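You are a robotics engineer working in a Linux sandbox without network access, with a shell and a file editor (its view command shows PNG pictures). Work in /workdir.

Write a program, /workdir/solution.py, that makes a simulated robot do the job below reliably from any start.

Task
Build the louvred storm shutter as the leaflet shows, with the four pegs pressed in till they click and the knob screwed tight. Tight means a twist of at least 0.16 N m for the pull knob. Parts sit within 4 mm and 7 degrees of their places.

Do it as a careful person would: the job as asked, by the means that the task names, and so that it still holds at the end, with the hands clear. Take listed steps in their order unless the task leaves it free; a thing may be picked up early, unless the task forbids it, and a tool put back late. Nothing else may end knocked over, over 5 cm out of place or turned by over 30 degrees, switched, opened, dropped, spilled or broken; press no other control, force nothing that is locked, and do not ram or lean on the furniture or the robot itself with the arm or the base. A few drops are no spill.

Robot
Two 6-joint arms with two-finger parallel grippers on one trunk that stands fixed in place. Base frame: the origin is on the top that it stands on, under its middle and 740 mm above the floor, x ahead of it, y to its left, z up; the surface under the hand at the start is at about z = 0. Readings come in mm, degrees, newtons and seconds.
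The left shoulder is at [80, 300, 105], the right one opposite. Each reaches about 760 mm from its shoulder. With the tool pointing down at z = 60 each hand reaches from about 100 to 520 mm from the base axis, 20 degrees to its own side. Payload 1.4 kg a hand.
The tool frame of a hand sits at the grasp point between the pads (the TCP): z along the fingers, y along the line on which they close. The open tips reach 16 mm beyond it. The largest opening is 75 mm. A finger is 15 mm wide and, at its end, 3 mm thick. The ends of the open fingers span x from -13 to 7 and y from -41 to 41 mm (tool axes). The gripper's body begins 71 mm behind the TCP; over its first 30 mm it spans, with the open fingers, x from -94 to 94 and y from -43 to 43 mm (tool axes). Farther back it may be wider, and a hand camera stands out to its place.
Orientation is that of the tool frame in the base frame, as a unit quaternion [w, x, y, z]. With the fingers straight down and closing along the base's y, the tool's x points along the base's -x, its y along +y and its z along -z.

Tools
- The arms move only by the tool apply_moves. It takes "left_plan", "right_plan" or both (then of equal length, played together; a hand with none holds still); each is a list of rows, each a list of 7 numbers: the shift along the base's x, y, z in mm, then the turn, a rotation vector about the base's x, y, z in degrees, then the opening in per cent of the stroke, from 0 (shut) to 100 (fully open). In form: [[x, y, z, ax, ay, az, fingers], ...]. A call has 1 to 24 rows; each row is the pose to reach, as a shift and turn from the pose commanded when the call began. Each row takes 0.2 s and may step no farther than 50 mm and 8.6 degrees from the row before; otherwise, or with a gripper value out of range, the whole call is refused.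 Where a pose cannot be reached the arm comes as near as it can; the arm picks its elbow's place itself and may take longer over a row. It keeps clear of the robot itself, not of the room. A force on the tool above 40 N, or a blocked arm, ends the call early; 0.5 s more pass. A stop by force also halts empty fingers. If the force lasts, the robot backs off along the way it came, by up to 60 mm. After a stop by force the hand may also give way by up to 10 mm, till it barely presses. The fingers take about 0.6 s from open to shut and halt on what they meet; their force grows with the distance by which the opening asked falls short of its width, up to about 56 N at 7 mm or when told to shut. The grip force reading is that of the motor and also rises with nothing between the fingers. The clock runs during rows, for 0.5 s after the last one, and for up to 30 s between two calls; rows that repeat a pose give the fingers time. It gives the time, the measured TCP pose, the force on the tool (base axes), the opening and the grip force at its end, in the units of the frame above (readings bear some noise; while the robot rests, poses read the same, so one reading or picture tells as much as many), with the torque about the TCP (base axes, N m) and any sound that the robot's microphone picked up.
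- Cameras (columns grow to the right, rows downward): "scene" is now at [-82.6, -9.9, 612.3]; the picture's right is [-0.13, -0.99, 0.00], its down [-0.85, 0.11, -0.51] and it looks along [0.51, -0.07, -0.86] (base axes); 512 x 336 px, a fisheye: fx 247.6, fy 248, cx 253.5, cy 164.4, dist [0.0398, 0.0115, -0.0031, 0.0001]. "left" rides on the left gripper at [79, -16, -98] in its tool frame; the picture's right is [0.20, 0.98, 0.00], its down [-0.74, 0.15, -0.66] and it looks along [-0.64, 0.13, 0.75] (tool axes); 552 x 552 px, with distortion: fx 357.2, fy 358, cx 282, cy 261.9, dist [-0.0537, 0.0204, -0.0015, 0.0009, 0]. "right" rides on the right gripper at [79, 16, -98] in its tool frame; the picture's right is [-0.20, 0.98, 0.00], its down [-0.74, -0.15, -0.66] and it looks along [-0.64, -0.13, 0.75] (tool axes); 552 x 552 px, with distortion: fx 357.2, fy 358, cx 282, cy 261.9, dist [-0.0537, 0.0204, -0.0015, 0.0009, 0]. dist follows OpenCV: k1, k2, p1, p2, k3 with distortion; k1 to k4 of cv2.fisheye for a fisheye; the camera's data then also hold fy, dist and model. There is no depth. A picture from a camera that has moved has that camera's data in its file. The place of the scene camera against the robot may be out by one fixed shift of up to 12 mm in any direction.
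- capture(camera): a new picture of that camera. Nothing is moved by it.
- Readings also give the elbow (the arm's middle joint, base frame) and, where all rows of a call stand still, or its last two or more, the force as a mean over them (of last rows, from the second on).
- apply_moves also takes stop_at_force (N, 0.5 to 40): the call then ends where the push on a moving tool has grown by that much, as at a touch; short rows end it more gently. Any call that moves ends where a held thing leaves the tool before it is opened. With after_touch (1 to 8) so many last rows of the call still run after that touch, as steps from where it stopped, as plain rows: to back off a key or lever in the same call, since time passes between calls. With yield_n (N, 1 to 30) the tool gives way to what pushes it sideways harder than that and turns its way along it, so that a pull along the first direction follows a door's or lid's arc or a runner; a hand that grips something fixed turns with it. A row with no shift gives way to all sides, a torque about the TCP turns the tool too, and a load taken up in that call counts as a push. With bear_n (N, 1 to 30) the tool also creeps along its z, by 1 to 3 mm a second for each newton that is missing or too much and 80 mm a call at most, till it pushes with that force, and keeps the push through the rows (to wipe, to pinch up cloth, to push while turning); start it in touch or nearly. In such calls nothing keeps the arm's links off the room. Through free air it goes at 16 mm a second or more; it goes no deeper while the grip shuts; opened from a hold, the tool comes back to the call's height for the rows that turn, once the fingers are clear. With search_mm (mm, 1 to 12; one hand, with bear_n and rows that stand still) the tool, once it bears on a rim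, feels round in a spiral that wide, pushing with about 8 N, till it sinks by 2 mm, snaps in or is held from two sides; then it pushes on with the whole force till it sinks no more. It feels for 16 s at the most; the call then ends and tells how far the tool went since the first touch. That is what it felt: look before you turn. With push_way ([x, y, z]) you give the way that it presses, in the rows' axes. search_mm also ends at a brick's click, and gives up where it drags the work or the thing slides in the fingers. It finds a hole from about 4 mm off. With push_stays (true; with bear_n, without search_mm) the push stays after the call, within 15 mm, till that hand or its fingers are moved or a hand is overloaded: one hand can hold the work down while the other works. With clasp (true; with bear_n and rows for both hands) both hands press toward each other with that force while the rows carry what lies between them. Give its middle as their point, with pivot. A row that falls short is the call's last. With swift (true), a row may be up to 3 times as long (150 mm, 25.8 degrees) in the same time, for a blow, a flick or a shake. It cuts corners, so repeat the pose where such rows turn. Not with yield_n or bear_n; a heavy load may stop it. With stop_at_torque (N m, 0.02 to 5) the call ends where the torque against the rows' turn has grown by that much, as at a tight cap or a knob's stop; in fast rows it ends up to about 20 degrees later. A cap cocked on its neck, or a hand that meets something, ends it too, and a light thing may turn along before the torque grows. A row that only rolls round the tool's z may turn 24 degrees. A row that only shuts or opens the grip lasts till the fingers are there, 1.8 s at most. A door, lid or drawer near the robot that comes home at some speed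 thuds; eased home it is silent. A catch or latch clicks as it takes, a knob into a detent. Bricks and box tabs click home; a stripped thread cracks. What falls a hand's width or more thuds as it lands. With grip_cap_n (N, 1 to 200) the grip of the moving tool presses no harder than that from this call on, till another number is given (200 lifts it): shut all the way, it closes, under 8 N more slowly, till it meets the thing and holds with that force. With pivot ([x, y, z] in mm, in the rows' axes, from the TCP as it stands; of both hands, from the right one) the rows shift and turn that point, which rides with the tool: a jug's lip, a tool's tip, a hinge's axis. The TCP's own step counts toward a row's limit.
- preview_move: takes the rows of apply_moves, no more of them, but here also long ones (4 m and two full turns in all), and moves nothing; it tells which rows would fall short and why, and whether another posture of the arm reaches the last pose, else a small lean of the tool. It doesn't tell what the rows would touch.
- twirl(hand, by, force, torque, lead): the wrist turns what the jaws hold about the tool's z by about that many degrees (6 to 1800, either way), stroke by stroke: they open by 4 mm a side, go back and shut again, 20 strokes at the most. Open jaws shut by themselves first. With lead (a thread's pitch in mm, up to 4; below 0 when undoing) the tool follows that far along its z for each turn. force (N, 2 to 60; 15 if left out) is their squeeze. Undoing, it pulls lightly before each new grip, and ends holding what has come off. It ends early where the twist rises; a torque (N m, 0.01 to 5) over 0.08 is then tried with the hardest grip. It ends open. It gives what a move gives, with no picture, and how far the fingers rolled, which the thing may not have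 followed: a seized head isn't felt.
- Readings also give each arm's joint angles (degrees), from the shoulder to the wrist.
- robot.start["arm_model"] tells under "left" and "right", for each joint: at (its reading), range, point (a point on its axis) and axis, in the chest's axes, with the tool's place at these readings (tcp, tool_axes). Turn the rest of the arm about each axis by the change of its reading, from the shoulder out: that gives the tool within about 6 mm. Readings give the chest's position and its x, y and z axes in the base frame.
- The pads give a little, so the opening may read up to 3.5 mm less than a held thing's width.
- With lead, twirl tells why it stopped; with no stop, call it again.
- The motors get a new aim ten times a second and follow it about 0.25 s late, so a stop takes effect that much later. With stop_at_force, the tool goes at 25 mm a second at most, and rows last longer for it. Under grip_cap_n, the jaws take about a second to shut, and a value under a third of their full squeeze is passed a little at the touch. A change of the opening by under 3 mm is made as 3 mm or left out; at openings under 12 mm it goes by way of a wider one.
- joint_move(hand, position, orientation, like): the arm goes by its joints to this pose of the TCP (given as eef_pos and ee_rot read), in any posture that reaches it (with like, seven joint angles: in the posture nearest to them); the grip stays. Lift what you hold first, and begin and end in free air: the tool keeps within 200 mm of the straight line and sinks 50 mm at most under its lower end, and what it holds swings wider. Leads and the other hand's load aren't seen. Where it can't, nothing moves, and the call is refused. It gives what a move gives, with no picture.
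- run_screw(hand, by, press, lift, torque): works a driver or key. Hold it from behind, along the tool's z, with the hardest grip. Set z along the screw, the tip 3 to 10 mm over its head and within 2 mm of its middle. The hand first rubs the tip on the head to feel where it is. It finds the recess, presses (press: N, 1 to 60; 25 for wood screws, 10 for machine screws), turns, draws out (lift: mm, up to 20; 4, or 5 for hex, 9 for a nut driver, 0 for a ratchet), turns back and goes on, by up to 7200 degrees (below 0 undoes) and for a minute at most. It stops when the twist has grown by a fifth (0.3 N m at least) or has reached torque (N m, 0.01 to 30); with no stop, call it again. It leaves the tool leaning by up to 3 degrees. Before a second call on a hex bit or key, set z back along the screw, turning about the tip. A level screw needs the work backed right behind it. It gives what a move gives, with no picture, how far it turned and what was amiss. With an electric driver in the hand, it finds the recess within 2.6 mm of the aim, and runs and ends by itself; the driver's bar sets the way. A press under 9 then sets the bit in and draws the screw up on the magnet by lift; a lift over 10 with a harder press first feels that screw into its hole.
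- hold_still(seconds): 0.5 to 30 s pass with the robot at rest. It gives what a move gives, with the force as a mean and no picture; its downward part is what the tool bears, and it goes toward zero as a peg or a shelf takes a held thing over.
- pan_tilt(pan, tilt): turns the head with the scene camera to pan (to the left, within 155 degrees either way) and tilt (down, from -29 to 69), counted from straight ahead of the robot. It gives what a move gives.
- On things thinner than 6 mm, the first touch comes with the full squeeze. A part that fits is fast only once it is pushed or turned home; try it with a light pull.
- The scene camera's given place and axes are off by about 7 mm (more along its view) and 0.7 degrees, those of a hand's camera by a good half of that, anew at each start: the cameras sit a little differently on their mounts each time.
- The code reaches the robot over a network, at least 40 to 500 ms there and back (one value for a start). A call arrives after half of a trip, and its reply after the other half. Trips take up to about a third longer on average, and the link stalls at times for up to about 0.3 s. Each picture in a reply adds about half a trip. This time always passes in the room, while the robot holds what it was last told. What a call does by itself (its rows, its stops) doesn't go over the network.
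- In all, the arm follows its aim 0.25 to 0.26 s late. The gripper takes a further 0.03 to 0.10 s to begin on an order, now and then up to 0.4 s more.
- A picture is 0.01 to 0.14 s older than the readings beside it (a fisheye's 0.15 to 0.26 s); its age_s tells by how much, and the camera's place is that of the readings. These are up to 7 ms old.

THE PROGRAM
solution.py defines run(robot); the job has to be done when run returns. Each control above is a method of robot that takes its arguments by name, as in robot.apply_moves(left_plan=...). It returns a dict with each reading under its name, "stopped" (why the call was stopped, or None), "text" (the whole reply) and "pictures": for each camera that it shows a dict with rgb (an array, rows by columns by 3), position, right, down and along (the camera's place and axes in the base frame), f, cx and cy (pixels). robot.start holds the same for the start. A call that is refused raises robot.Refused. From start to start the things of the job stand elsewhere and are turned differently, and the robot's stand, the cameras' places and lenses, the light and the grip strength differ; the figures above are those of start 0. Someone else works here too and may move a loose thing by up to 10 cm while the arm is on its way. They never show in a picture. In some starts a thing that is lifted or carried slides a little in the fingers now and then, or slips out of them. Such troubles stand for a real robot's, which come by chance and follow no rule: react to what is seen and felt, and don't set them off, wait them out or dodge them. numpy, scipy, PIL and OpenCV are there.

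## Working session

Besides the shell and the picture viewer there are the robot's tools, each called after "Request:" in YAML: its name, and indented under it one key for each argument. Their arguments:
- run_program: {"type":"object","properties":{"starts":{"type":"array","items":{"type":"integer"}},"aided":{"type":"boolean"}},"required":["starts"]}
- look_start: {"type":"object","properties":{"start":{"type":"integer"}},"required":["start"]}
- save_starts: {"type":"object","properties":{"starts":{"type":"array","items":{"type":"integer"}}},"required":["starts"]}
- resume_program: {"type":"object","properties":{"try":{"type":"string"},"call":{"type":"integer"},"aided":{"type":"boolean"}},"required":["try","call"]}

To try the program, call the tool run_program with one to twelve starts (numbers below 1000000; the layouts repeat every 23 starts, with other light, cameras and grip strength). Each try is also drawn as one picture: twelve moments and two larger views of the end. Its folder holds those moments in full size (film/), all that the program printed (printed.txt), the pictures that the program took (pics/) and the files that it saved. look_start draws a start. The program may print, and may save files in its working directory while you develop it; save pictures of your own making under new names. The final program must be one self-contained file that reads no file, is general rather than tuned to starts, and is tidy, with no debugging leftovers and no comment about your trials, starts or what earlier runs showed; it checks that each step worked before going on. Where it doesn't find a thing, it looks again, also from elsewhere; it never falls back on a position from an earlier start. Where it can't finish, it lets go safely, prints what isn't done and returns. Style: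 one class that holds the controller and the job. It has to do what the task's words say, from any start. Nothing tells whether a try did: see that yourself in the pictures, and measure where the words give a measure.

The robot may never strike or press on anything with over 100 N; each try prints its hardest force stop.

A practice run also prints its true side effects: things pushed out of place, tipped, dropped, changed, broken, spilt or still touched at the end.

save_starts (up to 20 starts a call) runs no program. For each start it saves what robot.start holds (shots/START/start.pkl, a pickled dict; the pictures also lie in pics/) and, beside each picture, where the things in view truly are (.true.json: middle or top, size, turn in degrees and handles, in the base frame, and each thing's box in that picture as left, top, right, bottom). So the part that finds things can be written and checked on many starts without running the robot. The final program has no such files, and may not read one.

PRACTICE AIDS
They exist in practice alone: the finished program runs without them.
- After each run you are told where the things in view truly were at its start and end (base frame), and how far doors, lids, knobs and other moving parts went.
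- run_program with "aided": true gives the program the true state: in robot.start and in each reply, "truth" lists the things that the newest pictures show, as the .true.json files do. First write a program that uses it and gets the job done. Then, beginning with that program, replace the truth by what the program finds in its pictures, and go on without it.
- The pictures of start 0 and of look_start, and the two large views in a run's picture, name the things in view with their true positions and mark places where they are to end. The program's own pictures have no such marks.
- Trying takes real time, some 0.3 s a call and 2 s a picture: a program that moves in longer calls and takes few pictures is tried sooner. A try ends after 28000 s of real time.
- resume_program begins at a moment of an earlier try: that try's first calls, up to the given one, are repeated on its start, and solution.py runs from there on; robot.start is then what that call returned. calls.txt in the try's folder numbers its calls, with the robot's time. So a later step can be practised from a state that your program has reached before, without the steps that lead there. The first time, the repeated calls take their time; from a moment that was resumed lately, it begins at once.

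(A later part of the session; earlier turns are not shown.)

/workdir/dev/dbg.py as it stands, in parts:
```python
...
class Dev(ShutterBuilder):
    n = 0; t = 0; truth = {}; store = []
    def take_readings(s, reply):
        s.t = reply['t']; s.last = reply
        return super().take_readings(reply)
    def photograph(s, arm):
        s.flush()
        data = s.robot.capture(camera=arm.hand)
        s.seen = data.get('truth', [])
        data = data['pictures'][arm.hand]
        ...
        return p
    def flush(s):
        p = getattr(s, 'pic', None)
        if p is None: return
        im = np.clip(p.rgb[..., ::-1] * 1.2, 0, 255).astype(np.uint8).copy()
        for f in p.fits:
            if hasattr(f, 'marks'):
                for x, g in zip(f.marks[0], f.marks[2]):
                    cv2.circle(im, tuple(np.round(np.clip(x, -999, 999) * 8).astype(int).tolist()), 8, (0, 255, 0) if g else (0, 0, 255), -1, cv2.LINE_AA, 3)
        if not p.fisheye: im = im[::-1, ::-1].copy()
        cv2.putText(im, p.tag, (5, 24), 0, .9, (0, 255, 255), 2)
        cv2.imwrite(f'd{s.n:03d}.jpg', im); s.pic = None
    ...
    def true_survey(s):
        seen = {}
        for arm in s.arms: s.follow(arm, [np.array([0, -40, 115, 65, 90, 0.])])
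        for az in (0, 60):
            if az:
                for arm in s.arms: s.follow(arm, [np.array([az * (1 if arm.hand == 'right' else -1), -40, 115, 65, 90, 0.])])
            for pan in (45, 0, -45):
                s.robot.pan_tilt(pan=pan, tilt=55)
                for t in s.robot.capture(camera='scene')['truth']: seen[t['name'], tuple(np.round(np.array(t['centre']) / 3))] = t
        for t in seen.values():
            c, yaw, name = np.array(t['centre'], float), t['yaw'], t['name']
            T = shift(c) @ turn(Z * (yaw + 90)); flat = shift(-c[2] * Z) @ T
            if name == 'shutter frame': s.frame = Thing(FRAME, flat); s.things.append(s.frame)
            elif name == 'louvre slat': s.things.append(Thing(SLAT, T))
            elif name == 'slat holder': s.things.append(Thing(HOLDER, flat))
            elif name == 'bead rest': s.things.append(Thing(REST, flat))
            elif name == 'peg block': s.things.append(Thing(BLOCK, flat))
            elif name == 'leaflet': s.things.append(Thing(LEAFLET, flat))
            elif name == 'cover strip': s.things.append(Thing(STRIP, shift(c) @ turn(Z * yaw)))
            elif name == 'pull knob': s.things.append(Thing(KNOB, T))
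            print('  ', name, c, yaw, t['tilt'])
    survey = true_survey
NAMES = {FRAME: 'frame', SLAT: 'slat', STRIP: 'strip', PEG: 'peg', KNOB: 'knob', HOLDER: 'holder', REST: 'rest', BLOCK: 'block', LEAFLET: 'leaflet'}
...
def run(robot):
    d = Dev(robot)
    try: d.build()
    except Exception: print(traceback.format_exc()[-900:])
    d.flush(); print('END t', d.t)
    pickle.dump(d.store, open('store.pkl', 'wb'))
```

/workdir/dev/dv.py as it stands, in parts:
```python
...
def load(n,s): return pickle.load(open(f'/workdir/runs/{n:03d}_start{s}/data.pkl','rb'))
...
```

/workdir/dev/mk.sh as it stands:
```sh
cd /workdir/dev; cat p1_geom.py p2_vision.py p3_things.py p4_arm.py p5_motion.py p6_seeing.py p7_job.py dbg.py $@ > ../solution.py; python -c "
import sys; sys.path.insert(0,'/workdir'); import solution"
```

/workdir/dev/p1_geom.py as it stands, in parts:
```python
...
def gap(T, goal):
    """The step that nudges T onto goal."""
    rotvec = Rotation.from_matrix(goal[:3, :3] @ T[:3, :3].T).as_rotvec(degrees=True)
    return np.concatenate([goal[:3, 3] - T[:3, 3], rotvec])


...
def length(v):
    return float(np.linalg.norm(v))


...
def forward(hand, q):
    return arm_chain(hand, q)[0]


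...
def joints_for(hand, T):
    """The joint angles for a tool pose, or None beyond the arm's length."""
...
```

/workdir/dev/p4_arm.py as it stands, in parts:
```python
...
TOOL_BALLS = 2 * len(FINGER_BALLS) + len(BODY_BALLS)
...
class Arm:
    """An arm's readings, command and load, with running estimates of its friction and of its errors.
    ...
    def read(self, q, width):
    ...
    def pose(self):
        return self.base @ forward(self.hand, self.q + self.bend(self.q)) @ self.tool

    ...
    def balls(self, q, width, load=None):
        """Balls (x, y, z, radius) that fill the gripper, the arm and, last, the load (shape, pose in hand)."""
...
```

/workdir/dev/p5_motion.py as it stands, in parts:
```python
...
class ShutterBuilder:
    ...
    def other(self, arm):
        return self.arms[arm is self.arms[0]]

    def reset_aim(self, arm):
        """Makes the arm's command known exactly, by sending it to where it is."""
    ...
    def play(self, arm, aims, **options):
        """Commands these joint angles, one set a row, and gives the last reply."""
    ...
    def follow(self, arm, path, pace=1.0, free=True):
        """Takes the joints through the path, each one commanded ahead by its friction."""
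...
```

Request:
run_program:
  starts: [20]
  aided: true

```text
start 20: the program ran to its end; ended at 133 s after 54 calls; force stops 0; side effects: shutter slat6 is still touched; picture: runs/012_start20/film.png
truly, at the start (base frame, mm): louvre slat middle [209.0, 464.0, 29.0], turned -67.0 degrees; louvre slat middle [221.0, 435.0, 29.0], turned -67.0 degrees; louvre slat middle [233.0, 407.0, 29.0], turned -67.0 degrees; louvre slat middle [245.0, 378.0, 29.0], turned -67.0 degrees; louvre slat middle [257.0, 349.0, 29.0], turned -67.0 degrees; louvre slat middle [269.0, 321.0, 29.0], turned -67.0 degrees; louvre slat middle [281.0, 292.0, 29.0], turned -67.0 degrees; cover strip middle [271.0, -211.0, 20.0], turned -3.0 degrees; cover strip middle [269.0, -265.0, 20.0], turned -3.0 degrees; shutter peg middle [274.0, -417.0, 8.0], turned -62.0 degrees; shutter peg middle [145.0, -93.0, 8.0], turned -105.0 degrees; shutter peg middle [103.0, -433.0, 8.0], turned -162.0 degrees; peg block middle [293.0, -345.0, 11.0], turned -90.0 degrees; bead rest middle [270.0, -238.0, 7.0], turned -93.0 degrees; slat holder middle [245.0, 378.0, 11.0], turned -67.0 degrees; shutter frame middle [313.0, 40.0, 30.0], turned -90.0 degrees
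truly, at the end (base frame, mm): louvre slat middle [213.0, 454.0, 29.0], turned -70.0 degrees; louvre slat middle [224.0, 425.0, 29.0], turned -70.0 degrees; louvre slat middle [234.0, 396.0, 29.0], turned -70.0 degrees; louvre slat middle [245.0, 367.0, 29.0], turned -70.0 degrees; louvre slat middle [256.0, 338.0, 29.0], turned -70.0 degrees; louvre slat middle [267.0, 308.0, 29.0], turned -70.0 degrees; louvre slat middle [319.0, -34.0, 191.0], turned 177.0 degrees; cover strip middle [271.0, -211.0, 20.0], turned -3.0 degrees; cover strip middle [269.0, -265.0, 20.0], turned -3.0 degrees; shutter peg middle [610.0, -149.0, 8.0], turned -135.0 degrees; shutter peg middle [274.0, -417.0, 8.0], turned -62.0 degrees; shutter peg middle [145.0, -93.0, 8.0], turned -105.0 degrees; shutter peg middle [103.0, -433.0, 8.0], turned -162.0 degrees; pull knob middle [292.0, -458.0, 14.0], turned 91.0 degrees; shutter frame middle [313.0, 40.0, 30.0], turned -90.0 degrees; peg block middle [293.0, -345.0, 11.0], turned -90.0 degrees
ouvre slat [269. 321.  29.] -67.0 0
   louvre slat [281. 292.  29.] -67.0 0
   cover strip [ 271. -211.   20.] -3.0 0
   cover strip [ 269. -265.   20.] -3.0 0
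   shutter peg [ 610. -149.    8.] -135.0 90
   shutter peg [ 274. -417.    8.] -62.0 90
   shutter peg [145. -93.   8.] -105.0 90
   pull knob [ 292. -458.   14.] 91.0 0
   peg block [ 293. -345.   11.] -90.0 0
   bead rest [ 270. -238.    7.] -93.0 0
   slat holder [245. 378.  11.] -67.0 0
   shutter frame [313.  40.  30.] -90.0 0
   route l t22 [ 32.  -5.  96.  77.  78. 106.] 1 0.1s
   #1 l frame ok n546 0.89 x1 d [  7.3 -11.9   5.5  -0.8  -2.5  -1.4] 0.2s
   route r t34 [  0. -40. 115.  65.  90.   0.] 1 0.0s
   route l t39 [ 65.  18.  84.  73. 107. -71.] 1 0.0s
   #2 l frame ok n767 0.96 x1 d [-1.1 -1.5  0.  -0.1  0.2  0. ] 0.2s
   route l t50 [  63.    2.   97.   67.  103. -104.] 1 0.0s
   #3 l frame ok n694 0.95 x1 d [ 0.2  0.1  0.7 -0.  -0.   0.1] 0.1s
   route l t53 [  0. -40. 115.  65.  90.   0.] 1 0.1s
   route r t62 [ 42.   8.  83.  77.  78. 108.] 1 0.1s
   #4 r frame ok n560 0.90 x1 d [ 2.5 30.6 18.4  4.2 -3.9  2.6] 0.3s
   route r t67 [ 72.  32.  63.  76. 106. -73.] 1 0.0s
   #5 r frame ok n732 0.92 x1 d [-2.3  3.  -1.1  0.5  0.4 -0. ] 0.2s
   route r t79 [  70.   14.   82.   66.  101. -106.] 1 0.0s
   #6 r frame ok n644 0.91 x1 d [ 1.   0.1  2.1  0.1 -0.2 -0.1] 0.1s
slat 1
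   route l t82 [ 72. -41. 144.  80. 140.  96.] 1 0.0s
   #7 l slat ok n164 0.99 x1 d [-4.   2.  -3.4  0.7  0.7  0.1] 0.1s
   #8 l slat ok n94 0.90 x1 d [-0.1  2.4  0.6  0.5  0.3  0.2] 0.0s
   settle l False 14s [ 14.2   6.2 -13.    0.    0.3   0.1] -> [ 16.9  13.2 -10.6   1.2  -0.3   1. ]
   route r t112 [  0. -40. 115.  65.  90.   0.] 1 0.1s
   route l t123 [ 52. -24. 122.  21.  93. -60.] 2 0.1s
   #9 l slat* NO n19 0.19 x5 d [-0.7 -0.7  1.9 -0.9 -0.4 -0.4] 0.2s
   #9 l slat* NO n38 0.44 x17 d [-5.2  0.4  4.9  1.2 -0.2  1.3] 0.8s
Traceback (most recent call last):
  File "solution.py", line 1194, in run
    try: d.build()
         ~~~~~~~^^
  File "solution.py", line 1121, in build
    self.fit_slat(seat)
    ~~~~~~~~~~~~~^^^^^^
  File "solution.py", line 1105, in fit_slat
    arm = self.hand_over(arm, seat)
  File "solution.py", line 1056, in hand_over
    self.see_load(giver, self.photograph(giver))
    ~~~~~~~~~~~~~^^^^^^^^^^^^^^^^^^^^^^^^^^^^^^^
  File "solution.py", line 934, in see_load
    raise Setback(f"the {arm.hand} hand has lost its part")
<run_path>.Setback: the left hand has lost its part

END t 132.5
```

```bash
cd /workdir/dev; cat > ds.py <<'E'
import sys,glob,cv2,numpy as np
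# ds.py RUN[_startS] n1,n2,.. cols scale
run=glob.glob(f'/workdir/runs/*{sys.argv[1]}*')[0]
ns=[]
for a in sys.argv[2].split(','):
    a=[int(x) for x in a.split('-')]; ns+=range(a[0],a[-1]+1)
k=float(sys.argv[4]) if len(sys.argv)>4 else .6; cols=int(sys.argv[3]) if len(sys.argv)>3 else 3
ims=[cv2.resize(cv2.imread(f'{run}/d{n:03d}.jpg'),None,fx=k,fy=k,interpolation=cv2.INTER_AREA) for n in ns]
H=max(i.shape[0] for i in ims);W=max(i.shape[1] for i in ims)
ims=[cv2.copyMakeBorder(i,0,H-i.shape[0],0,W-i.shape[1],0) for i in ims]
while len(ims)%cols: ims.append(ims[0]*0)
cv2.imwrite('/workdir/v/a.png',np.vstack([np.hstack(ims[i:i+cols]) for i in range(0,len(ims),cols)]))
E
python ds.py 012_ 7-9 3 0.75; sed -n 30,50p ../runs/012_start20/calls.txt | cut -c1-260
```

```text
30 67.5 s capture
31 73.8 s apply_moves
32 79.4 s apply_moves
33 79.7 s capture
34 82.4 s apply_moves
35 82.7 s capture
36 87.2 s apply_moves
37 87.5 s capture
38 90.4 s apply_moves
39 90.6 s capture
40 92.6 s apply_moves
41 94.7 s apply_moves
42 96.7 s apply_moves
43 99.3 s apply_moves
44 101.7 s apply_moves
45 104.3 s apply_moves
46 106.8 s apply_moves
47 108.4 s apply_moves
48 112.5 s apply_moves
49 118.6 s apply_moves
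50 122.6 s apply_moves
```

View /workdir/v/a.png

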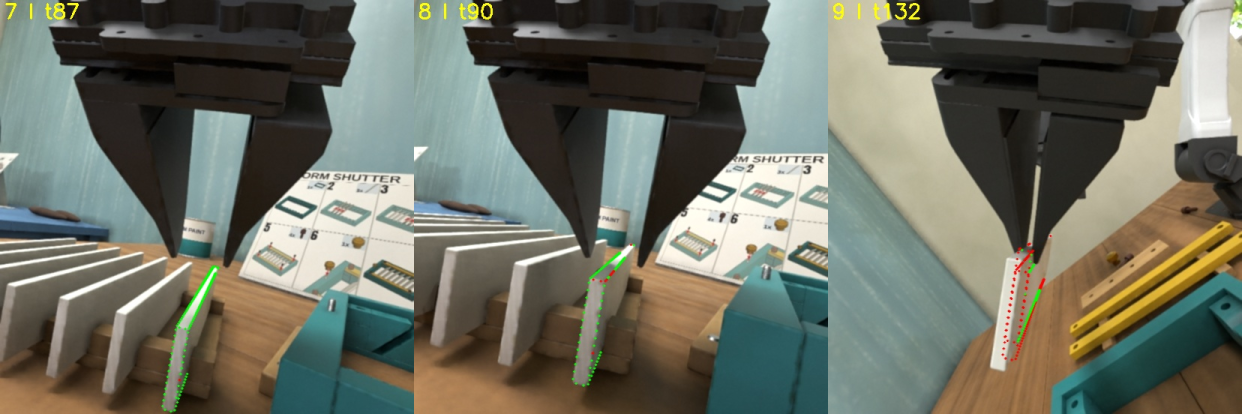

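```bash
cd /workdir/runs/012_start20; ls . film; python - <<'E'
import pickle,sys
sys.path.insert(0,'/workdir/dev')
from dv import *
S=pickle.load(open('store.pkl','rb'))
for s in S[6:9]: print(s['n'],s['q'],s['tool'][:3,3],s['tool'][:3,2],s['pose'][:3,3],s['width'])
E
```

```text
.:
calls.txt
d001.jpg
d002.jpg
d003.jpg
d004.jpg
d005.jpg
d006.jpg
d007.jpg
d008.jpg
d009.jpg
film
film.png
pics
printed.txt
solution.py
store.pkl

film:
00_0s.png
01_11s.png
02_15s.png
03_25s.png
04_29s.png
05_44s.png
06_67s.png
07_79s.png
08_93s.png
09_107s.png
10_119s.png
11_133s.png
7 [ 71.7 -41.2 143.6  79.5 140.3  95.2] [185.5  251.9   93.41] [ 0.7   0.3  -0.64] [ 77.1  188.25  99.86] 23.5
8 [ 55.2 -47.5 152.   59.1 138.7  70.3] [211.02 264.22  67.86] [ 0.71  0.3  -0.64] [102.32 201.05  73.89] 23.5
9 [ 61.2 -22.9 122.2  20.8 100.5 -55.9] [291.1   29.45 220.46] [ 0.56 -0.64 -0.53] [262.23 151.54 230.67] 4.8
```

View /workdir/runs/012_start20/film/08_93s.png

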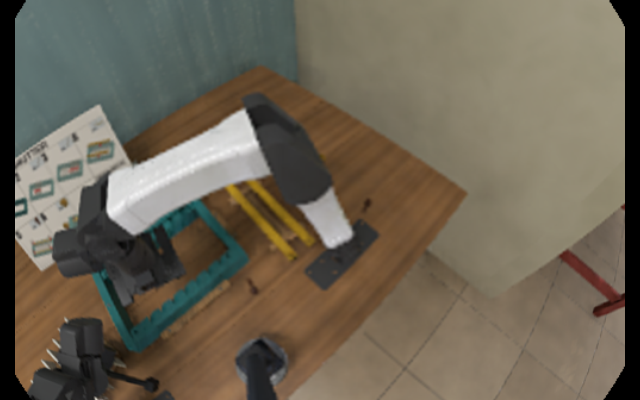

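```bash
cd /workdir/dev; python - <<'E'
s=open('dbg.py').read()
s=s.replace('''        s.t = reply['t']; s.last = reply
''','''        s.t = reply['t']; s.last = reply; s.texts.append(reply['text'])
''').replace("store = []","store = []; texts = []; moves = []")
s=s.replace('''    def flush(s):''','''    def play(s, arm, aims, **o):
        q0 = arm.q
        try: return super().play(arm, aims, **o)
        finally:
            extra = [l for l in s.last['text'].split('\\n') if not l.startswith(('t:', 'left_', 'right_', 'chest', 'head'))]
            s.moves.append(f"t{s.t:.1f} {arm.hand[0]} rows{len(aims)} q{arm.q.round(1)} lead{(aims[-1] - arm.q).round(1)} p{arm.pose()[:3, 3].round(1)} F{s.last[arm.hand + '_wrist_force']} w{arm.width} {' '.join(extra)}")
            if extra: print('   TEXT', s.t, extra)
    def flush(s):''')
s=s.replace("    pickle.dump(d.store","    open('moves.txt', 'w').write('\\n'.join(d.moves)); open('texts.txt', 'w').write('\\n\\n'.join(d.texts))\n    pickle.dump(d.store")
s=s.replace("        for t in seen.values():","        s.robot.pan_tilt(pan=5, tilt=60)\n        for t in seen.values():").replace("            print('  ', name, c, yaw, t['tilt'])\n","")
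open('dbg.py','w').write(s)
E
sh mk.sh
```

```text
(no output)
```

Request:
run_program:
  starts: [20]
  aided: true

```text
start 20: the program ran to its end; ended at 159 s after 84 calls; force stops 0; side effects: shutter slat6 is still touched; picture: runs/013_start20/film.png
truly, at the start (base frame, mm): louvre slat middle [209.0, 464.0, 29.0], turned -67.0 degrees; louvre slat middle [221.0, 435.0, 29.0], turned -67.0 degrees; louvre slat middle [233.0, 407.0, 29.0], turned -67.0 degrees; louvre slat middle [245.0, 378.0, 29.0], turned -67.0 degrees; louvre slat middle [257.0, 349.0, 29.0], turned -67.0 degrees; louvre slat middle [269.0, 321.0, 29.0], turned -67.0 degrees; louvre slat middle [281.0, 292.0, 29.0], turned -67.0 degrees; cover strip middle [271.0, -211.0, 20.0], turned -3.0 degrees; cover strip middle [269.0, -265.0, 20.0], turned -3.0 degrees; shutter peg middle [274.0, -417.0, 8.0], turned -62.0 degrees; shutter peg middle [145.0, -93.0, 8.0], turned -105.0 degrees; shutter peg middle [103.0, -433.0, 8.0], turned -162.0 degrees; peg block middle [293.0, -345.0, 11.0], turned -90.0 degrees; bead rest middle [270.0, -238.0, 7.0], turned -93.0 degrees; slat holder middle [245.0, 378.0, 11.0], turned -67.0 degrees; shutter frame middle [313.0, 40.0, 30.0], turned -90.0 degrees
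truly, at the end (base frame, mm): louvre slat middle [209.0, 463.0, 29.0], turned -67.0 degrees; louvre slat middle [257.0, 349.0, 29.0], turned -67.0 degrees; louvre slat middle [269.0, 321.0, 29.0], turned -67.0 degrees; louvre slat middle [315.0, 97.0, 75.0], turned -91.0 degrees; cover strip middle [271.0, -211.0, 20.0], turned -3.0 degrees; cover strip middle [269.0, -265.0, 20.0], turned -3.0 degrees; shutter peg middle [610.0, -149.0, 8.0], turned -135.0 degrees; shutter peg middle [274.0, -417.0, 8.0], turned -62.0 degrees; shutter peg middle [145.0, -93.0, 8.0], turned -105.0 degrees; pull knob middle [292.0, -458.0, 14.0], turned 91.0 degrees; shutter frame middle [313.0, 40.0, 30.0], turned -90.0 degrees; peg block middle [293.0, -345.0, 11.0], turned -90.0 degrees; bead rest middle [270.0, -238.0, 7.0], turned -93.0 degrees; slat holder middle [245.0, 378.0, 11.0], turned -67.0 degrees; leaflet middle [669.0, 167.0, 133.0], turned -97.0 degrees
bout the tool's z of: [190.0, -50.0]"]
   TEXT 140.8 ["left joints allow a turn about the tool's z of: [190.0, -50.0]"]
   TEXT 142.0 ["left joints allow a turn about the tool's z of: [190.0, -50.0]"]
   TEXT 143.2 ["left joints allow a turn about the tool's z of: [190.0, -50.0]"]
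   settle l False 9s [-3.7  2.1 -2.2  0.8 -0.   0.6] -> [-2.   1.4 -1.2  0.3 -0.5  0.6]
   #12 l slat* ok n77 0.66 x5 d [ 0.  -0.   0.1 -0.1 -0.  -0.1] 0.1s
   #12 l frame ok n487 0.88 x1 d [-0.5 -0.2 -0.1  0.   0.  -0. ] 0.1s
  miss 4.1 [-2.49  1.91 -0.83  0.41 -0.44  0.68]
   TEXT 145.0 ["left joints allow a turn about the tool's z of: [190.0, -50.0]"]
   TEXT 146.2 ["left joints allow a turn about the tool's z of: [190.0, -50.0]"]
   TEXT 147.4 ["left joints allow a turn about the tool's z of: [190.0, -50.0]"]
   TEXT 148.6 ["left joints allow a turn about the tool's z of: [190.0, -50.0]"]
   TEXT 149.8 ["left joints allow a turn about the tool's z of: [190.0, -50.0]"]
   TEXT 150.9 ["left joints allow a turn about the tool's z of: [190.0, -50.0]"]
   settle l False 8s [-2.5  1.2 -1.3  0.4 -0.4  0.7] -> [-2.6  2.6 -2.   0.5 -0.3  0.8]
   #13 l slat* ok n73 0.63 x5 d [ 0.   0.1 -0.1 -0.   0.1  0.1] 0.1s
   #13 l frame ok n499 0.90 x1 d [-0.   0.1  0.2  0.  -0.   0. ] 0.1s
  miss 5.5 [-2.78  3.34 -1.42  0.57 -0.37  0.71]
   TEXT 152.7 ["left joints allow a turn about the tool's z of: [190.0, -50.0]"]
   TEXT 154.1 ["left joints allow a turn about the tool's z of: [190.0, -50.0]"]
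   TEXT 155.2 ["left joints allow a turn about the tool's z of: [190.0, -50.0]"]
   TEXT 156.4 ["left joints allow a turn about the tool's z of: [190.0, -50.0]"]
   TEXT 157.6 ["left joints allow a turn about the tool's z of: [190.0, -50.0]"]
   TEXT 158.7 ["left joints allow a turn about the tool's z of: [190.0, -50.0]"]
   settle l False 8s [-2.7  2.6 -1.9  0.6 -0.4  0.7] -> [-2.5  3.4 -2.4  0.6 -0.3  0.9]
Traceback (most recent call last):
  File "solution.py", line 1201, in run
    try: d.build()
         ~~~~~~~^^
  File "solution.py", line 1121, in build
    self.fit_slat(seat)
    ~~~~~~~~~~~~~^^^^^^
  File "solution.py", line 1106, in fit_slat
    self.insert_slat(arm, seat)
    ~~~~~~~~~~~~~~~~^^^^^^^^^^^
  File "solution.py", line 1088, in insert_slat
    self.line_up(arm, shift(up * 64) @ goal, 4)
    ~~~~~~~~~~~~^^^^^^^^^^^^^^^^^^^^^^^^^^^^^^^
  File "solution.py", line 1082, in line_up
    raise Setback("the part does not line up")
<run_path>.Setback: the part does not line up

END t 158.7
```

```bash
cd /workdir/runs/013_start20; tail -n 16 moves.txt | cut -c1-250
```

```text
t139.6 l rows3 q[ 72.2  18.1 104.8  70.5 148.5  59.1] lead[1.3 2.3 1.1 4.2 2.7 4.1] p[266.3  86.2  89.3] F[1.4, 0.3, 2.0] w5.1 left joints allow a turn about the tool's z of: [190.0, -50.0]
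t140.8 l rows2 q[ 72.2  18.2 104.8  70.5 148.6  59.1] lead[1.2 2.2 1.1 4.2 2.8 4.1] p[266.5  86.3  89.1] F[1.1, 0.1, 1.5] w5.1 left joints allow a turn about the tool's z of: [190.0, -50.0]
t142.0 l rows2 q[ 72.2  18.2 104.9  70.5 148.6  59.1] lead[1.2 2.2 1.  4.2 2.8 4.1] p[266.3  86.7  88.8] F[0.4, 0.3, 1.4] w5.1 left joints allow a turn about the tool's z of: [190.0, -50.0]
t143.2 l rows2 q[ 72.2  18.2 104.8  70.5 148.7  59.1] lead[ 1.2  2.2 -0.9  4.2  2.7  4.1] p[266.6  86.6  89. ] F[0.6, 6.1, -0.5] w5.1 left joints allow a turn about the tool's z of: [190.0, -50.0]
t145.0 l rows2 q[ 72.2  18.2 104.6  70.5 148.7  59.1] lead[ 1.3  2.3 -0.9  4.4  2.6  4.2] p[267.3  86.   89.7] F[1.5, 6.5, -1.5] w5.1 left joints allow a turn about the tool's z of: [190.0, -50.0]
t146.2 l rows2 q[ 72.2  18.2 104.6  70.5 148.7  59.2] lead[ 1.3  2.3 -0.9  4.4  2.6  4.1] p[267.3  85.9  89.6] F[1.4, 6.8, -1.5] w5.1 left joints allow a turn about the tool's z of: [190.0, -50.0]
t147.4 l rows2 q[ 72.2  18.2 104.6  70.5 148.8  59.2] lead[ 1.3  2.3 -0.9  4.4  2.5  4.1] p[267.5  85.9  89.8] F[1.8, 6.3, -1.7] w5.1 left joints allow a turn about the tool's z of: [190.0, -50.0]
t148.6 l rows2 q[ 72.3  18.2 104.5  70.6 148.8  59.2] lead[ 1.2  2.3 -0.8  4.3  2.5  4.1] p[267.2  85.4  90.2] F[1.2, 7.3, -1.4] w5.1 left joints allow a turn about the tool's z of: [190.0, -50.0]
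t149.8 l rows2 q[ 72.3  18.2 104.5  70.6 148.8  59.2] lead[ 1.2  2.3 -0.8  4.3  2.5  4.1] p[267.2  85.4  90.2] F[2.1, 5.6, -0.5] w5.1 left joints allow a turn about the tool's z of: [190.0, -50.0]
t150.9 l rows2 q[ 72.3  18.3 104.5  70.6 148.8  59.2] lead[ 1.2  2.2 -0.8  4.3  2.5  4.1] p[267.2  85.5  89.8] F[0.9, 6.9, -1.6] w5.1 left joints allow a turn about the tool's z of: [190.0, -50.0]
t152.7 l rows2 q[ 72.3  18.3 104.4  70.6 148.8  59.2] lead[ 1.3  2.2 -0.7  4.4  2.6  4.1] p[267.4  85.   90. ] F[1.3, 5.5, -1.2] w5.1 left joints allow a turn about the tool's z of: [190.0, -50.0]
t154.1 l rows3 q[ 72.4  18.2 104.8  70.6 148.8  59.2] lead[1.2 2.3 0.9 4.4 2.6 4.1] p[266.4  86.   89.5] F[0.5, -0.9, 1.1] w5.1 left joints allow a turn about the tool's z of: [190.0, -50.0]
t155.2 l rows2 q[ 72.3  18.3 104.7  70.6 148.9  59.2] lead[ 1.2  2.2 -1.   4.4  2.5  4.1] p[267.   86.3  89.3] F[0.7, 5.2, -2.1] w5.1 left joints allow a turn about the tool's z of: [190.0, -50.0]
t156.4 l rows2 q[ 72.4  18.3 104.7  70.6 148.9  59.2] lead[ 1.1  2.3 -1.1  4.4  2.5  4.1] p[266.6  85.9  89.3] F[1.6, 5.4, -1.4] w5.1 left joints allow a turn about the tool's z of: [190.0, -50.0]
t157.6 l rows2 q[ 72.4  18.3 104.5  70.6 148.9  59.2] lead[ 1.1  2.3 -1.   4.4  2.5  4.1] p[266.9  85.1  89.9] F[1.3, 6.7, -2.1] w5.1 left joints allow a turn about the tool's z of: [190.0, -50.0]
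t158.7 l rows2 q[ 72.4  18.3 104.4  70.6 148.9  59.2] lead[ 1.1  2.3 -0.9  4.4  2.5  4.1] p[267.   84.6  90.2] F[1.5, 6.4, -2.5] w5.1 left joints allow a turn about the tool's z of: [190.0, -50.0]
```

```bash
cd /workdir/runs/013_start20; sed 's/left joints allow.*//; s/right joints allow.*//' moves.txt | grep ' l ' | head -34 | cut -c1-200; grep -v TEXT printed.txt | head -40 | tail -26
```

```text
t5.4 l rows14 q[  0.  -39.9 114.6  65.4  90.7   0. ] lead[ 0.5 -0.7  1.2 -1.9 -0.7  1. ] p[250.  302.7 216.6] F[2.2, 3.4, 4.5] w75.1 
t18.5 l rows14 q[-60.2 -40.4 115.3  64.5  88.5   0. ] lead[-0.3 -0.3  0.8 -1.2  0.2  1. ] p[159.1 463.6 215.8] F[2.9, 0.0, 2.4] w75.1 
t35.7 l rows19 q[ 31.7  -4.9  95.8  77.1  77.8 105.5] lead[ 0.5  0.8 -1.1  1.1 -0.9  1.3] p[277.3  77.9 203.5] F[-3.8, 3.4, -4.9] w75.1 
t51.8 l rows47 q[ 65.5  18.1  84.5  72.  107.7 -71. ] lead[ 0.5  1.2 -1.4 -0.9  1.  -0.8] p[293.7  21.7 138.1] F[-0.6, 5.8, -1.8] w75.1 
t54.8 l rows8 q[  63.7    2.2   96.9   67.4  103.5 -103.2] lead[-0.6 -1.3  0.8 -1.3 -1.3 -1.3] p[285.7  39.5 167. ] F[1.0, -6.6, 3.3] w75.1 
t64.5 l rows37 q[  0.3 -40.1 115.1  65.1  90.    0.5] lead[-0.8 -0.4  0.7 -1.4 -1.2  0.6] p[247.2 301.4 209.8] F[1.3, -3.0, 4.8] w75.1 
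t89.3 l rows17 q[ 72.1 -41.  143.7  79.7 140.1  95.9] lead[ 0.3 -0.1  0.6  1.3  1.2  0.9] p[184.8 251.5  92.7] F[2.4, -3.0, 2.6] w23.5 
t92.4 l rows9 q[ 55.4 -47.5 152.   59.4 138.7  70.8] lead[-0.9 -0.4  0.9 -1.9 -1.2 -2. ] p[210.7 264.2  67.7] F[-1.2, -3.6, 2.9] w23.5 
t95.8 l rows11 q[ 41.1 -50.2 157.8  42.4 133.7  51.8] lead[-0.3  0.3  0.8 -1.4 -0.8 -0.7] p[233.7 274.   49.8] F[-1.9, -2.8, 2.6] w23.5 
t96.8 l rows3 q[ 41.1 -50.2 157.8  42.4 133.7  51.9] lead[0.8 1.  0.8 1.3 1.5 1.4] p[234.1 274.3  50. ] F[-1.7, -4.4, 2.3] w23.5 left hand out of reach, approached as far as the arm can: row 1 (row 1:
t98.0 l rows2 q[ 41.3 -49.9 157.8  42.5 133.7  52. ] lead[1.2 1.  0.8 1.4 1.9 1.6] p[233.6 274.1  49.2] F[-0.2, -0.7, 2.1] w23.5 
t99.1 l rows2 q[ 41.3 -49.9 157.9  42.5 133.7  52. ] lead[1.5 1.3 0.7 1.5 2.1 1.9] p[233.3 274.3  48.6] F[0.1, -1.6, 2.9] w23.5 
t100.8 l rows4 q[ 40.6 -50.6 157.9  41.9 133.4  51. ] lead[ 0.7  0.5 -0.2  0.6  0.3  1. ] p[235.1 274.6  50.6] F[-2.1, -3.2, 1.2] w5.1 
t103.6 l rows10 q[ 40.2 -50.2 144.2  52.8 132.2  50.5] lead[ 1.3  1.3 -1.4  3.5  1.5  2.1] p[238.9 269.4 111.9] F[-1.6, 3.5, -3.7] w5.1 
t116.4 l rows13 q[ 72.5  20.1  97.6  73.8 148.3  59.2] lead[ 1.4  2.4 -1.   4.9  2.6  4.7] p[269.1  65.7 105.6] F[0.9, 8.1, -1.9] w5.1 
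t119.3 l rows6 q[ 72.7  17.6 104.8  67.8 148.5  59.5] lead[ 1.2 -0.2  1.   2.   2.7  3.1] p[266.1  76.4  88.1] F[-0.2, -6.3, 0.9] w5.1 
t121.0 l rows4 q[ 71.7  17.6 105.1  68.4 148.9  59.4] lead[0.2 2.4 0.9 4.4 2.5 3.3] p[268.5  81.6  89.1] F[-1.2, -0.2, 1.4] w5.1 
t122.4 l rows3 q[ 71.9  17.6 105.1  68.4 149.   59.2] lead[1.1 2.6 0.9 4.7 2.6 3.5] p[269.3  82.3  89.4] F[-0.3, -1.1, 1.9] w5.1 
t123.8 l rows3 q[ 72.   17.6 105.1  68.4 149.   59.1] lead[1.3 2.6 0.9 4.9 2.6 3.6] p[268.9  82.   89.4] F[0.3, -0.9, 1.8] w5.1 
t124.9 l rows2 q[ 72.   17.7 105.1  68.7 148.9  59.1] lead[1.3 2.5 0.9 4.8 2.7 3.6] p[268.3  82.9  89.1] F[1.0, 0.4, 1.2] w5.1 
t126.1 l rows2 q[ 72.   17.7 105.2  68.7 149.   59.1] lead[1.3 2.5 0.8 5.1 2.6 3.6] p[268.4  83.3  89. ] F[0.1, -1.3, 1.1] w5.1 
t128.2 l rows3 q[ 72.   17.7 105.   69.2 149.1  59.1] lead[ 1.5  2.6 -1.2  5.4  2.5  3.9] p[269.2  84.1  90. ] F[0.3, 6.0, -2.0] w5.1 
t129.4 l rows2 q[ 72.   17.7 104.6  69.2 149.1  59.1] lead[ 1.4  2.7 -1.   5.4  2.5  3.9] p[269.6  82.4  91.2] F[-0.3, 6.3, -1.7] w5.1 
t131.0 l rows4 q[ 72.1  18.  104.6  70.  149.   59.1] lead[1.3 2.4 1.1 4.5 2.6 3.9] p[268.3  84.1  90.8] F[1.5, 1.5, 1.9] w5.1 
t132.2 l rows2 q[ 72.1  18.  104.7  70.1 149.   59.2] lead[1.3 2.3 1.2 4.4 2.6 3.8] p[268.   84.8  90.6] F[2.3, -0.4, 1.9] w5.1 
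t133.3 l rows2 q[ 72.1  18.  104.8  70.1 149.   59.1] lead[1.3 2.3 1.2 4.4 2.4 3.9] p[267.8  85.3  90.3] F[0.6, 0.3, 1.7] w5.1 
t134.5 l rows2 q[ 72.1  18.  104.9  70.1 149.   59.1] lead[1.3 2.3 1.2 4.4 2.4 3.9] p[267.7  85.7  90. ] F[1.3, -0.9, 1.7] w5.1 
t136.6 l rows3 q[ 72.1  18.2 104.4  70.4 149.1  59.1] lead[ 1.4  2.2 -0.7  4.3  2.3  4. ] p[268.6  85.1  90.9] F[2.3, 6.2, -1.6] w5.1 
t138.2 l rows4 q[ 72.1  18.  104.8  70.2 148.   58.9] lead[ 1.4  2.4  1.1  4.5 -0.   4.2] p[266.3  85.8  88.8] F[1.3, -0.2, 0.9] w5.1 
t139.6 l rows3 q[ 72.2  18.1 104.8  70.5 148.5  59.1] lead[1.3 2.3 1.1 4.2 2.7 4.1] p[266.3  86.2  89.3] F[1.4, 0.3, 2.0] w5.1 
t140.8 l rows2 q[ 72.2  18.2 104.8  70.5 148.6  59.1] lead[1.2 2.2 1.1 4.2 2.8 4.1] p[266.5  86.3  89.1] F[1.1, 0.1, 1.5] w5.1 
t142.0 l rows2 q[ 72.2  18.2 104.9  70.5 148.6  59.1] lead[1.2 2.2 1.  4.2 2.8 4.1] p[266.3  86.7  88.8] F[0.4, 0.3, 1.4] w5.1 
t143.2 l rows2 q[ 72.2  18.2 104.8  70.5 148.7  59.1] lead[ 1.2  2.2 -0.9  4.2  2.7  4.1] p[266.6  86.6  89. ] F[0.6, 6.1, -0.5] w5.1 
t145.0 l rows2 q[ 72.2  18.2 104.6  70.5 148.7  59.1] lead[ 1.3  2.3 -0.9  4.4  2.6  4.2] p[267.3  86.   89.7] F[1.5, 6.5, -1.5] w5.1 
slat 1
   route l t84 [ 72. -41. 144.  80. 140.  96.] 1 0.1s
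   #7 l slat ok n164 0.99 x1 d [-4.1  1.7 -3.2  0.5  0.6  0.1] 0.1s
   #8 l slat ok n96 0.95 x1 d [0.4 2.1 1.4 0.1 0.2 0.4] 0.0s
   settle l True 3s [-0.5 -0.4 -1.5  0.4  0.3  0.1] -> [-0.1 -0.7 -0.3  0.3 -0.  -0.1]
   route r t104 [  0. -40. 115.  65.  90.   0.] 1 0.1s
   route l t113 [ 73.  21.  98.  77. 149.  62.] 1 0.1s
   #9 l slat* ok n66 0.56 x5 d [-0.1 -0.8  1.5  0.2  0.1  0.1] 0.2s
   #9 l frame ok n545 0.93 x1 d [-1.9  1.  -0.1  0.3  0.2 -0.1] 0.2s
  miss 30.7 [ -5.77  24.05 -16.62   2.21  -0.39   0.63]
   settle l False 10s [ -5.7  22.9 -17.4   2.2  -0.4   0.6] -> [-3.6  4.8 -1.1  1.9  0.2  0.4]
   #10 l slat* ok n74 0.64 x5 d [ 0.2 -0.1  0.1 -0.1 -0.1 -0.1] 0.2s
   #10 l frame ok n493 0.89 x1 d [-1.3  0.5 -0.1  0.2  0.2 -0.1] 0.1s
  miss 9.0 [-5.    5.9  -0.89  2.18  0.38  0.42]
   settle l False 8s [-4.8  5.  -1.   2.2  0.4  0.4] -> [-3.1  2.4 -2.2  0.8 -0.1  0.6]
   #11 l slat* ok n73 0.62 x5 d [ 0.1 -0.   0.  -0.  -0.  -0. ] 0.2s
   #11 l frame ok n483 0.88 x1 d [-0.7 -0.3  0.  -0.   0.1 -0. ] 0.1s
  miss 5.9 [-3.83  2.83 -1.95  0.8  -0.03  0.59]
   settle l False 9s [-3.7  2.1 -2.2  0.8 -0.   0.6] -> [-2.   1.4 -1.2  0.3 -0.5  0.6]
   #12 l slat* ok n77 0.66 x5 d [ 0.  -0.   0.1 -0.1 -0.  -0.1] 0.1s
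   #12 l frame ok n487 0.88 x1 d [-0.5 -0.2 -0.1  0.   0.  -0. ] 0.1s
  miss 4.1 [-2.49  1.91 -0.83  0.41 -0.44  0.68]
   settle l False 8s [-2.5  1.2 -1.3  0.4 -0.4  0.7] -> [-2.6  2.6 -2.   0.5 -0.3  0.8]
   #13 l slat* ok n73 0.63 x5 d [ 0.   0.1 -0.1 -0.   0.1  0.1] 0.1s
   #13 l frame ok n499 0.90 x1 d [-0.   0.1  0.2  0.  -0.   0. ] 0.1s
  miss 5.5 [-2.78  3.34 -1.42  0.57 -0.37  0.71]
```

```bash
cd /workdir/runs/013_start20; grep 'out of reach' moves.txt | cut -c100-600 | head -5;  grep -A3 'out of reach' texts.txt | head -8 | cut -c1-600; ls ../012_start20/; grep -h -i 'reach' ../0*/printed.txt | grep -v TEXT | head -5
```

```text
0. ] F[-1.7, -4.4, 2.3] w23.5 left hand out of reach, approached as far as the arm can: row 1 (row 1: the arm would meet the robot's body; short by 3.0 mm and 1.0 degrees) left joints allow a turn about the tool's z of: [0.0, -60.0]
left hand out of reach, approached as far as the arm can: row 1 (row 1: the arm would meet the robot's body; short by 3.0 mm and 1.0 degrees)
right_eef_pos: [272.4, 63.5, 175.6]
right_ee_rot: [-0.112, 0.983, -0.055, 0.138]
right_wrist_force: [0.9, 6.4, 2.2]
calls.txt
d001.jpg
d002.jpg
d003.jpg
d004.jpg
d005.jpg
d006.jpg
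d007.jpg
d008.jpg
d009.jpg
film
film.png
pics
printed.txt
solution.py
store.pkl
```

```bash
cd /workdir/dev; cat > x8.py <<'E'
def run(robot):
    d = Dev(robot); rng = np.random.default_rng(5); out = []
    for arm in d.arms: d.reset_aim(arm)
    L, R = d.arms
    def probe(arm, q1, tag):
        q0 = joints_for(arm.hand, arm.aim); qs = np.linspace(q0, q1, 25)[1:]
        rows = [[*gap(arm.aim, forward(arm.hand, q)).tolist(), 40.] for q in qs]
        try: t = robot.preview_move(**{arm.hand + '_plan': rows})['text']
        except robot.Refused as e: t = 'REF ' + str(e)
        out.append(dict(tag=tag, qs=qs, text=t, other=d.other(arm).q, width=arm.width))
    d.follow(L, [np.array([-60, -40, 115, 65, 90, 0.])]); R.opening = 30
    d.follow(R, [np.array([0, -35, 125, 45, 90, 0.])])
    for i in range(260):
        q = rng.uniform([-100, -80, 125, -60, 15, -112], [120, 30, 170, 85, 165, 112])
        if forward('right', q)[2, 3] > 0: probe(R, q, 'self')
    d.follow(R, [np.array([30, -20, 110, 30, 90, 0.])]); L.opening = 20
    d.follow(L, [np.array([52, -24, 122, 21, 93, -60.])])
    for i in range(900):
        q = rng.uniform([30, -30, 80, -30, 40, -112], [90, 30, 140, 70, 140, 112])
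        if length(forward('right', q)[:3, 3] - L.pose()[:3, 3]) < 90: probe(R, q, 'pair')
    pickle.dump(out, open('probe.pkl', 'wb')); print(len(out)); print(out[0]['text'][:600])
E
sh mk.sh x8.py
```

```text
(no output)
```

Request:
run_program:
  starts: [20]
  aided: true

```text
start 20: the program ran to its end; ended at 90 s after 265 calls; force stops 0; side effects: none; picture: runs/014_start20/film.png
truly, at the start (base frame, mm): louvre slat middle [209.0, 464.0, 29.0], turned -67.0 degrees; louvre slat middle [221.0, 435.0, 29.0], turned -67.0 degrees; louvre slat middle [233.0, 407.0, 29.0], turned -67.0 degrees; louvre slat middle [245.0, 378.0, 29.0], turned -67.0 degrees; louvre slat middle [257.0, 349.0, 29.0], turned -67.0 degrees; louvre slat middle [269.0, 321.0, 29.0], turned -67.0 degrees; louvre slat middle [281.0, 292.0, 29.0], turned -67.0 degrees; cover strip middle [271.0, -211.0, 20.0], turned -3.0 degrees; cover strip middle [269.0, -265.0, 20.0], turned -3.0 degrees; shutter peg middle [274.0, -417.0, 8.0], turned -62.0 degrees; shutter peg middle [145.0, -93.0, 8.0], turned -105.0 degrees; shutter peg middle [103.0, -433.0, 8.0], turned -162.0 degrees; peg block middle [293.0, -345.0, 11.0], turned -90.0 degrees; bead rest middle [270.0, -238.0, 7.0], turned -93.0 degrees; slat holder middle [245.0, 378.0, 11.0], turned -67.0 degrees; shutter frame middle [313.0, 40.0, 30.0], turned -90.0 degrees
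truly, at the end (base frame, mm): louvre slat middle [209.0, 464.0, 29.0], turned -67.0 degrees; louvre slat middle [221.0, 435.0, 29.0], turned -67.0 degrees; louvre slat middle [233.0, 407.0, 29.0], turned -67.0 degrees; louvre slat middle [245.0, 378.0, 29.0], turned -67.0 degrees; louvre slat middle [257.0, 349.0, 29.0], turned -67.0 degrees; louvre slat middle [269.0, 321.0, 29.0], turned -67.0 degrees; louvre slat middle [281.0, 292.0, 29.0], turned -67.0 degrees; cover strip middle [271.0, -211.0, 20.0], turned -3.0 degrees; cover strip middle [269.0, -265.0, 20.0], turned -3.0 degrees; shutter peg middle [610.0, -149.0, 8.0], turned -135.0 degrees; shutter peg middle [274.0, -417.0, 8.0], turned -62.0 degrees; shutter peg middle [145.0, -93.0, 8.0], turned -105.0 degrees; pull knob middle [292.0, -458.0, 14.0], turned 91.0 degrees; shutter frame middle [313.0, 40.0, 30.0], turned -90.0 degrees; bead rest middle [270.0, -238.0, 7.0], turned -93.0 degrees; peg block middle [293.0, -345.0, 11.0], turned -90.0 degrees
   TEXT 6.0 ["left joints allow a turn about the tool's z of: [140.0, -130.0]"]
   TEXT 9.2 ["right joints allow a turn about the tool's z of: [130.0, -120.0]"]
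   TEXT 70.9 ["right joints allow a turn about the tool's z of: [120.0, -120.0]"]
   TEXT 79.4 ["left joints allow a turn about the tool's z of: [50.0, -180.0]"]
258
right hand would fall short: row 21, 22, 23, 24 (row 21: the arm would meet the robot's body; short by 18.0 mm and 4.0 degrees; no clear posture reaches the last pose from here)
```

```bash
cd /workdir/dev; cat >> dv.py <<'E'
exec(open('/workdir/dev/p4_arm.py').read())
E
cat > guard.py <<'E'
from dv import *
import re,collections
out=pickle.load(open(glob.glob('../runs/*_start*/probe.pkl')[-1],'rb'))
print(collections.Counter((o['tag'],(re.search(r'row \d+: ([^;]*)',o['text']) or [0,o['text'][:40]])[1]) for o in out))
a=Arm('right'); a.errors*=0; good=[];bad=[]
for o in out:
    if o['tag']!='self': continue
    m=re.search(r'\(row (\d+): the arm would meet',o['text']); f=re.search(r'short: row (\d+)',o['text'])
    if o['text'].startswith('REF'): continue
    n=int(f[1])-1 if f else 24
    good+=list(o['qs'][:n])
    if m: bad.append(o['qs'][int(m[1])-1])
good=np.array(good);bad=np.array(bad); print(len(good),len(bad))
pickle.dump((good,bad),open('guard.pkl','wb'))
def feats(q):
    b=a.balls(q,30); t=b[:TOOL_BALLS]; L=b[TOOL_BALLS:]
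    def d(A,B): D=cdist(A[:,:3],B[:,:3])-A[:,3:]-B[:,3]; return D.min(),D.min(1).argmin()
    base=np.array([[60,-300,z,45] for z in (20,60,100)])
    post=np.array([[-20,0,z,30] for z in range(0,600,30)])
    return [*d(t,L[-4:]),*d(t,base),*d(b,post),*d(L[:2],L[-4:])]
Fb=np.array([feats(q) for q in bad]); Fg=np.array([feats(q) for q in good])
o=np.argsort(-Fb[:,[0,2,4,6]].min(1))
for i in o[:25]: print(bad[i].round(),Fb[i].round(), forward('right',bad[i])[:3,3].round())
print(np.percentile(Fb[:,[0,2,4,6]].min(1),[0,10,25,50,75,90,100])); print(np.sort(Fg[:,[0,2,4,6]],0)[[0,5,20,60,200]])
E
python guard.py
```

```text
Counter({('self', 'every row is in reach'): 163, ('self', "the arm would meet the robot's body"): 53, ('pair', 'every row is in reach'): 27, ('pair', 'the arm would meet the other arm'): 10, ('self', 'joint 4 at its end (1 is at the shoulder)'): 2, ('self', 'joint 1 at its end (1 is at the shoulder)'): 2, ('self', 'joint 6 at its end (1 is at the shoulder)'): 1})
4804 53
[109. -19. 145.  55.  75. -76.] [ 48.  50.  71.  50.  74.  51. 102.   0.] [   9. -153.   14.]
[ 67. -17. 147.  24.  34. -84.] [109.  62. 132.  62.  34.   2. 106.   1.] [ 56. -22.  61.]
[-26.  11. 139.  71. 118. -29.] [ 29.  65.  52.  18. 246.  77. 114.   0.] [  90. -422.   47.]
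[ 67.   3. 145. -11.  32. -23.] [148.  66. 146.  66.  27.   0. 113.   1.] [53. 29. 33.]
[-57.   2. 147.  56.  89.  41.] [ 26.  64.  22.  36. 252.  77.  94.   0.] [ 129. -344.  -13.]
[ 64.  14. 143. -11.  29.  39.] [105.  66. 125.  66.  20.   0. 118.   1.] [40. 18. 30.]
[ 99. -28. 155.  17.  86. -79.] [ 82.  62. 105.  62.  18.  57.  81.   1.] [ 49. -35.  36.]
[ 64.  -1. 157. -22.  40.  42.] [ 91.  66. 108.  66.  17.   0.  74.   1.] [42.  1. 38.]
[ 66. -13. 136.  42.  54.  60.] [123.  48. 145.  48.  16.   0. 135.   1.] [ 33. -42.  95.]
[-52. -35. 152.  50.  44. -60.] [ 15.  65.  24.  66. 115.  73.  78.   0.] [ 224. -357.   51.]
[ 12.  -3. 156.  58.  48.  69.] [ 14.  51.  17.  54. 142.  24.  54.   0.] [  98. -148.   39.]
[ 76. -27. 156.  53. 118. -56.] [ 13.  50.  32.  50. 140.  68.  55.   0.] [ 190. -236.   30.]
[ 63. -23. 151.  47.  56.  20.] [11. 64. 30. 64. 98.  5. 80.  0.] [  22. -144.   36.]
[ 27. -27. 139.  56. 116. -15.] [  7.  66.  23.  66. 229.  77. 122.   0.] [ 237. -305.   83.]
[ 89. -13. 147.  15.  94. -20.] [ 59.  66.  72.  66.   6.  59. 108.   1.] [ 88. -33.  10.]
[  1. -27. 146.  68.  68. -61.] [  3.  21.  20.  65. 222.  73.  90.   0.] [ 154. -273.   35.]
[ 24. -50. 141.  55. 100. -23.] [  1.  65.  14.  66. 230.  77. 116.   0.] [ 227. -276.  115.]
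[-58. -57. 141.  74.  92. -47.] [  1.  18.  22.  21.  52.  73. 104.   0.] [  80. -405.  102.]
[106.  -9. 161.  18.  24.   8.] [-1. 66.  7. 66. 81. 54. 55.  0.] [-124. -219.   37.]
[ 90. -14. 135.  31.  82. -57.] [126.  66. 147.  66.  -1.  58. 139.   1.] [75. -8. 63.]
[-45.  23. 165.  41.  36.  29.] [  3.  63.  -1.  51. 224.  24.  22.   0.] [ 170. -202.   24.]
[-90. -50. 162.  21. 148.  -8.] [-1. 66.  4. 66. 61. 73. 45.  0.] [ -83. -452.   98.]
[ 55. -52. 134.  62.  59. -11.] [ -3.  66.  15.  66. 118.   2. 133.   0.] [  76. -141.  153.]
[ 18. -45. 149.  72. 101. -66.] [ -4.  50.  15.  21. 232.  77.  79.   0.] [ 163. -340.   61.]
[ 92. -36. 150.  33. 100. -17.] [-5. 66. 15. 66. 43. 59. 97.  0.] [ 94. -90.  57.]
[-31.31 -17.78 -12.54  -7.53   7.34  19.95  48.17]
[[ -8.48   5.88 -33.55  21.8 ]
 [ -7.77   8.53 -15.36  30.03]
 [ -5.31  12.27   3.83  37.67]
 [  0.36  19.3   20.34  49.31]
 [ 13.05  33.1   52.71  72.88]]
```

```bash
cd /workdir/dev; cat >> guard.py <<'E'
print('----'); print(np.array(feats(np.array([41.1,-50.2,157.8,42.4,133.7,51.9]))).round(), np.array(feats(np.array([55.4,-47.5,152,59.4,138.7,70.8]))).round())
l=Arm('left'); l.errors*=0
for o in out:
    if o['tag']!='pair': continue
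    m=re.search(r'\(row (\d+): the arm would meet',o['text']); B=l.balls(o['other'],20)
    def d(q): A=a.balls(q,30); D=cdist(A[:,:3],B[:,:3])-A[:,3:]-B[:,3]; return round(D.min()),int(D.min(1).argmin()),int(D.min(0).argmin())
    if m: n=int(m[1])-1; print('bad',d(o['qs'][n-1]),d(o['qs'][n]))
    else: print('ok',min(map(d,o['qs'])),end=' ')
E
python guard.py | sed -n '/----/,$p'
```

```text
----
[ 16.  64.  37.  64. 186.  66.  54.   0.] [ 11.  64.  33.  64. 163.  66.  71.   0.]
ok (27, 21, 32) bad (-27, 56, 56) (-30, 56, 56)
ok (-26, 50, 55) ok (34, 59, 57) bad (13, 55, 17) (3, 54, 14)
ok (20, 20, 58) bad (-20, 56, 22) (-22, 56, 22)
ok (18, 65, 56) ok (10, 56, 59) ok (2, 26, 8) ok (-11, 54, 44) ok (31, 18, 32) ok (22, 65, 57) bad (-12, 21, 10) (-12, 50, 16)
bad (-14, 50, 20) (-18, 61, 57)
ok (-3, 57, 54) ok (0, 57, 56) ok (13, 20, 11) bad (-13, 55, 41) (-10, 55, 41)
ok (-13, 15, 54) ok (31, 65, 41) ok (-7, 16, 17) ok (-35, 66, 60) ok (22, 11, 26) ok (-2, 20, 16) ok (-2, 24, 41) bad (-2, 50, 17) (-8, 21, 35)
ok (4, 22, 5) ok (32, 21, 41) ok (-3, 18, 0) ok (-3, 8, 20) ok (13, 23, 57) bad (-13, 56, 19) (-14, 56, 16)
bad (-20, 50, 54) (-22, 63, 56)
ok (-13, 65, 57) ok (-14, 56, 14) bad (-11, 58, 60) (-13, 51, 54)
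```

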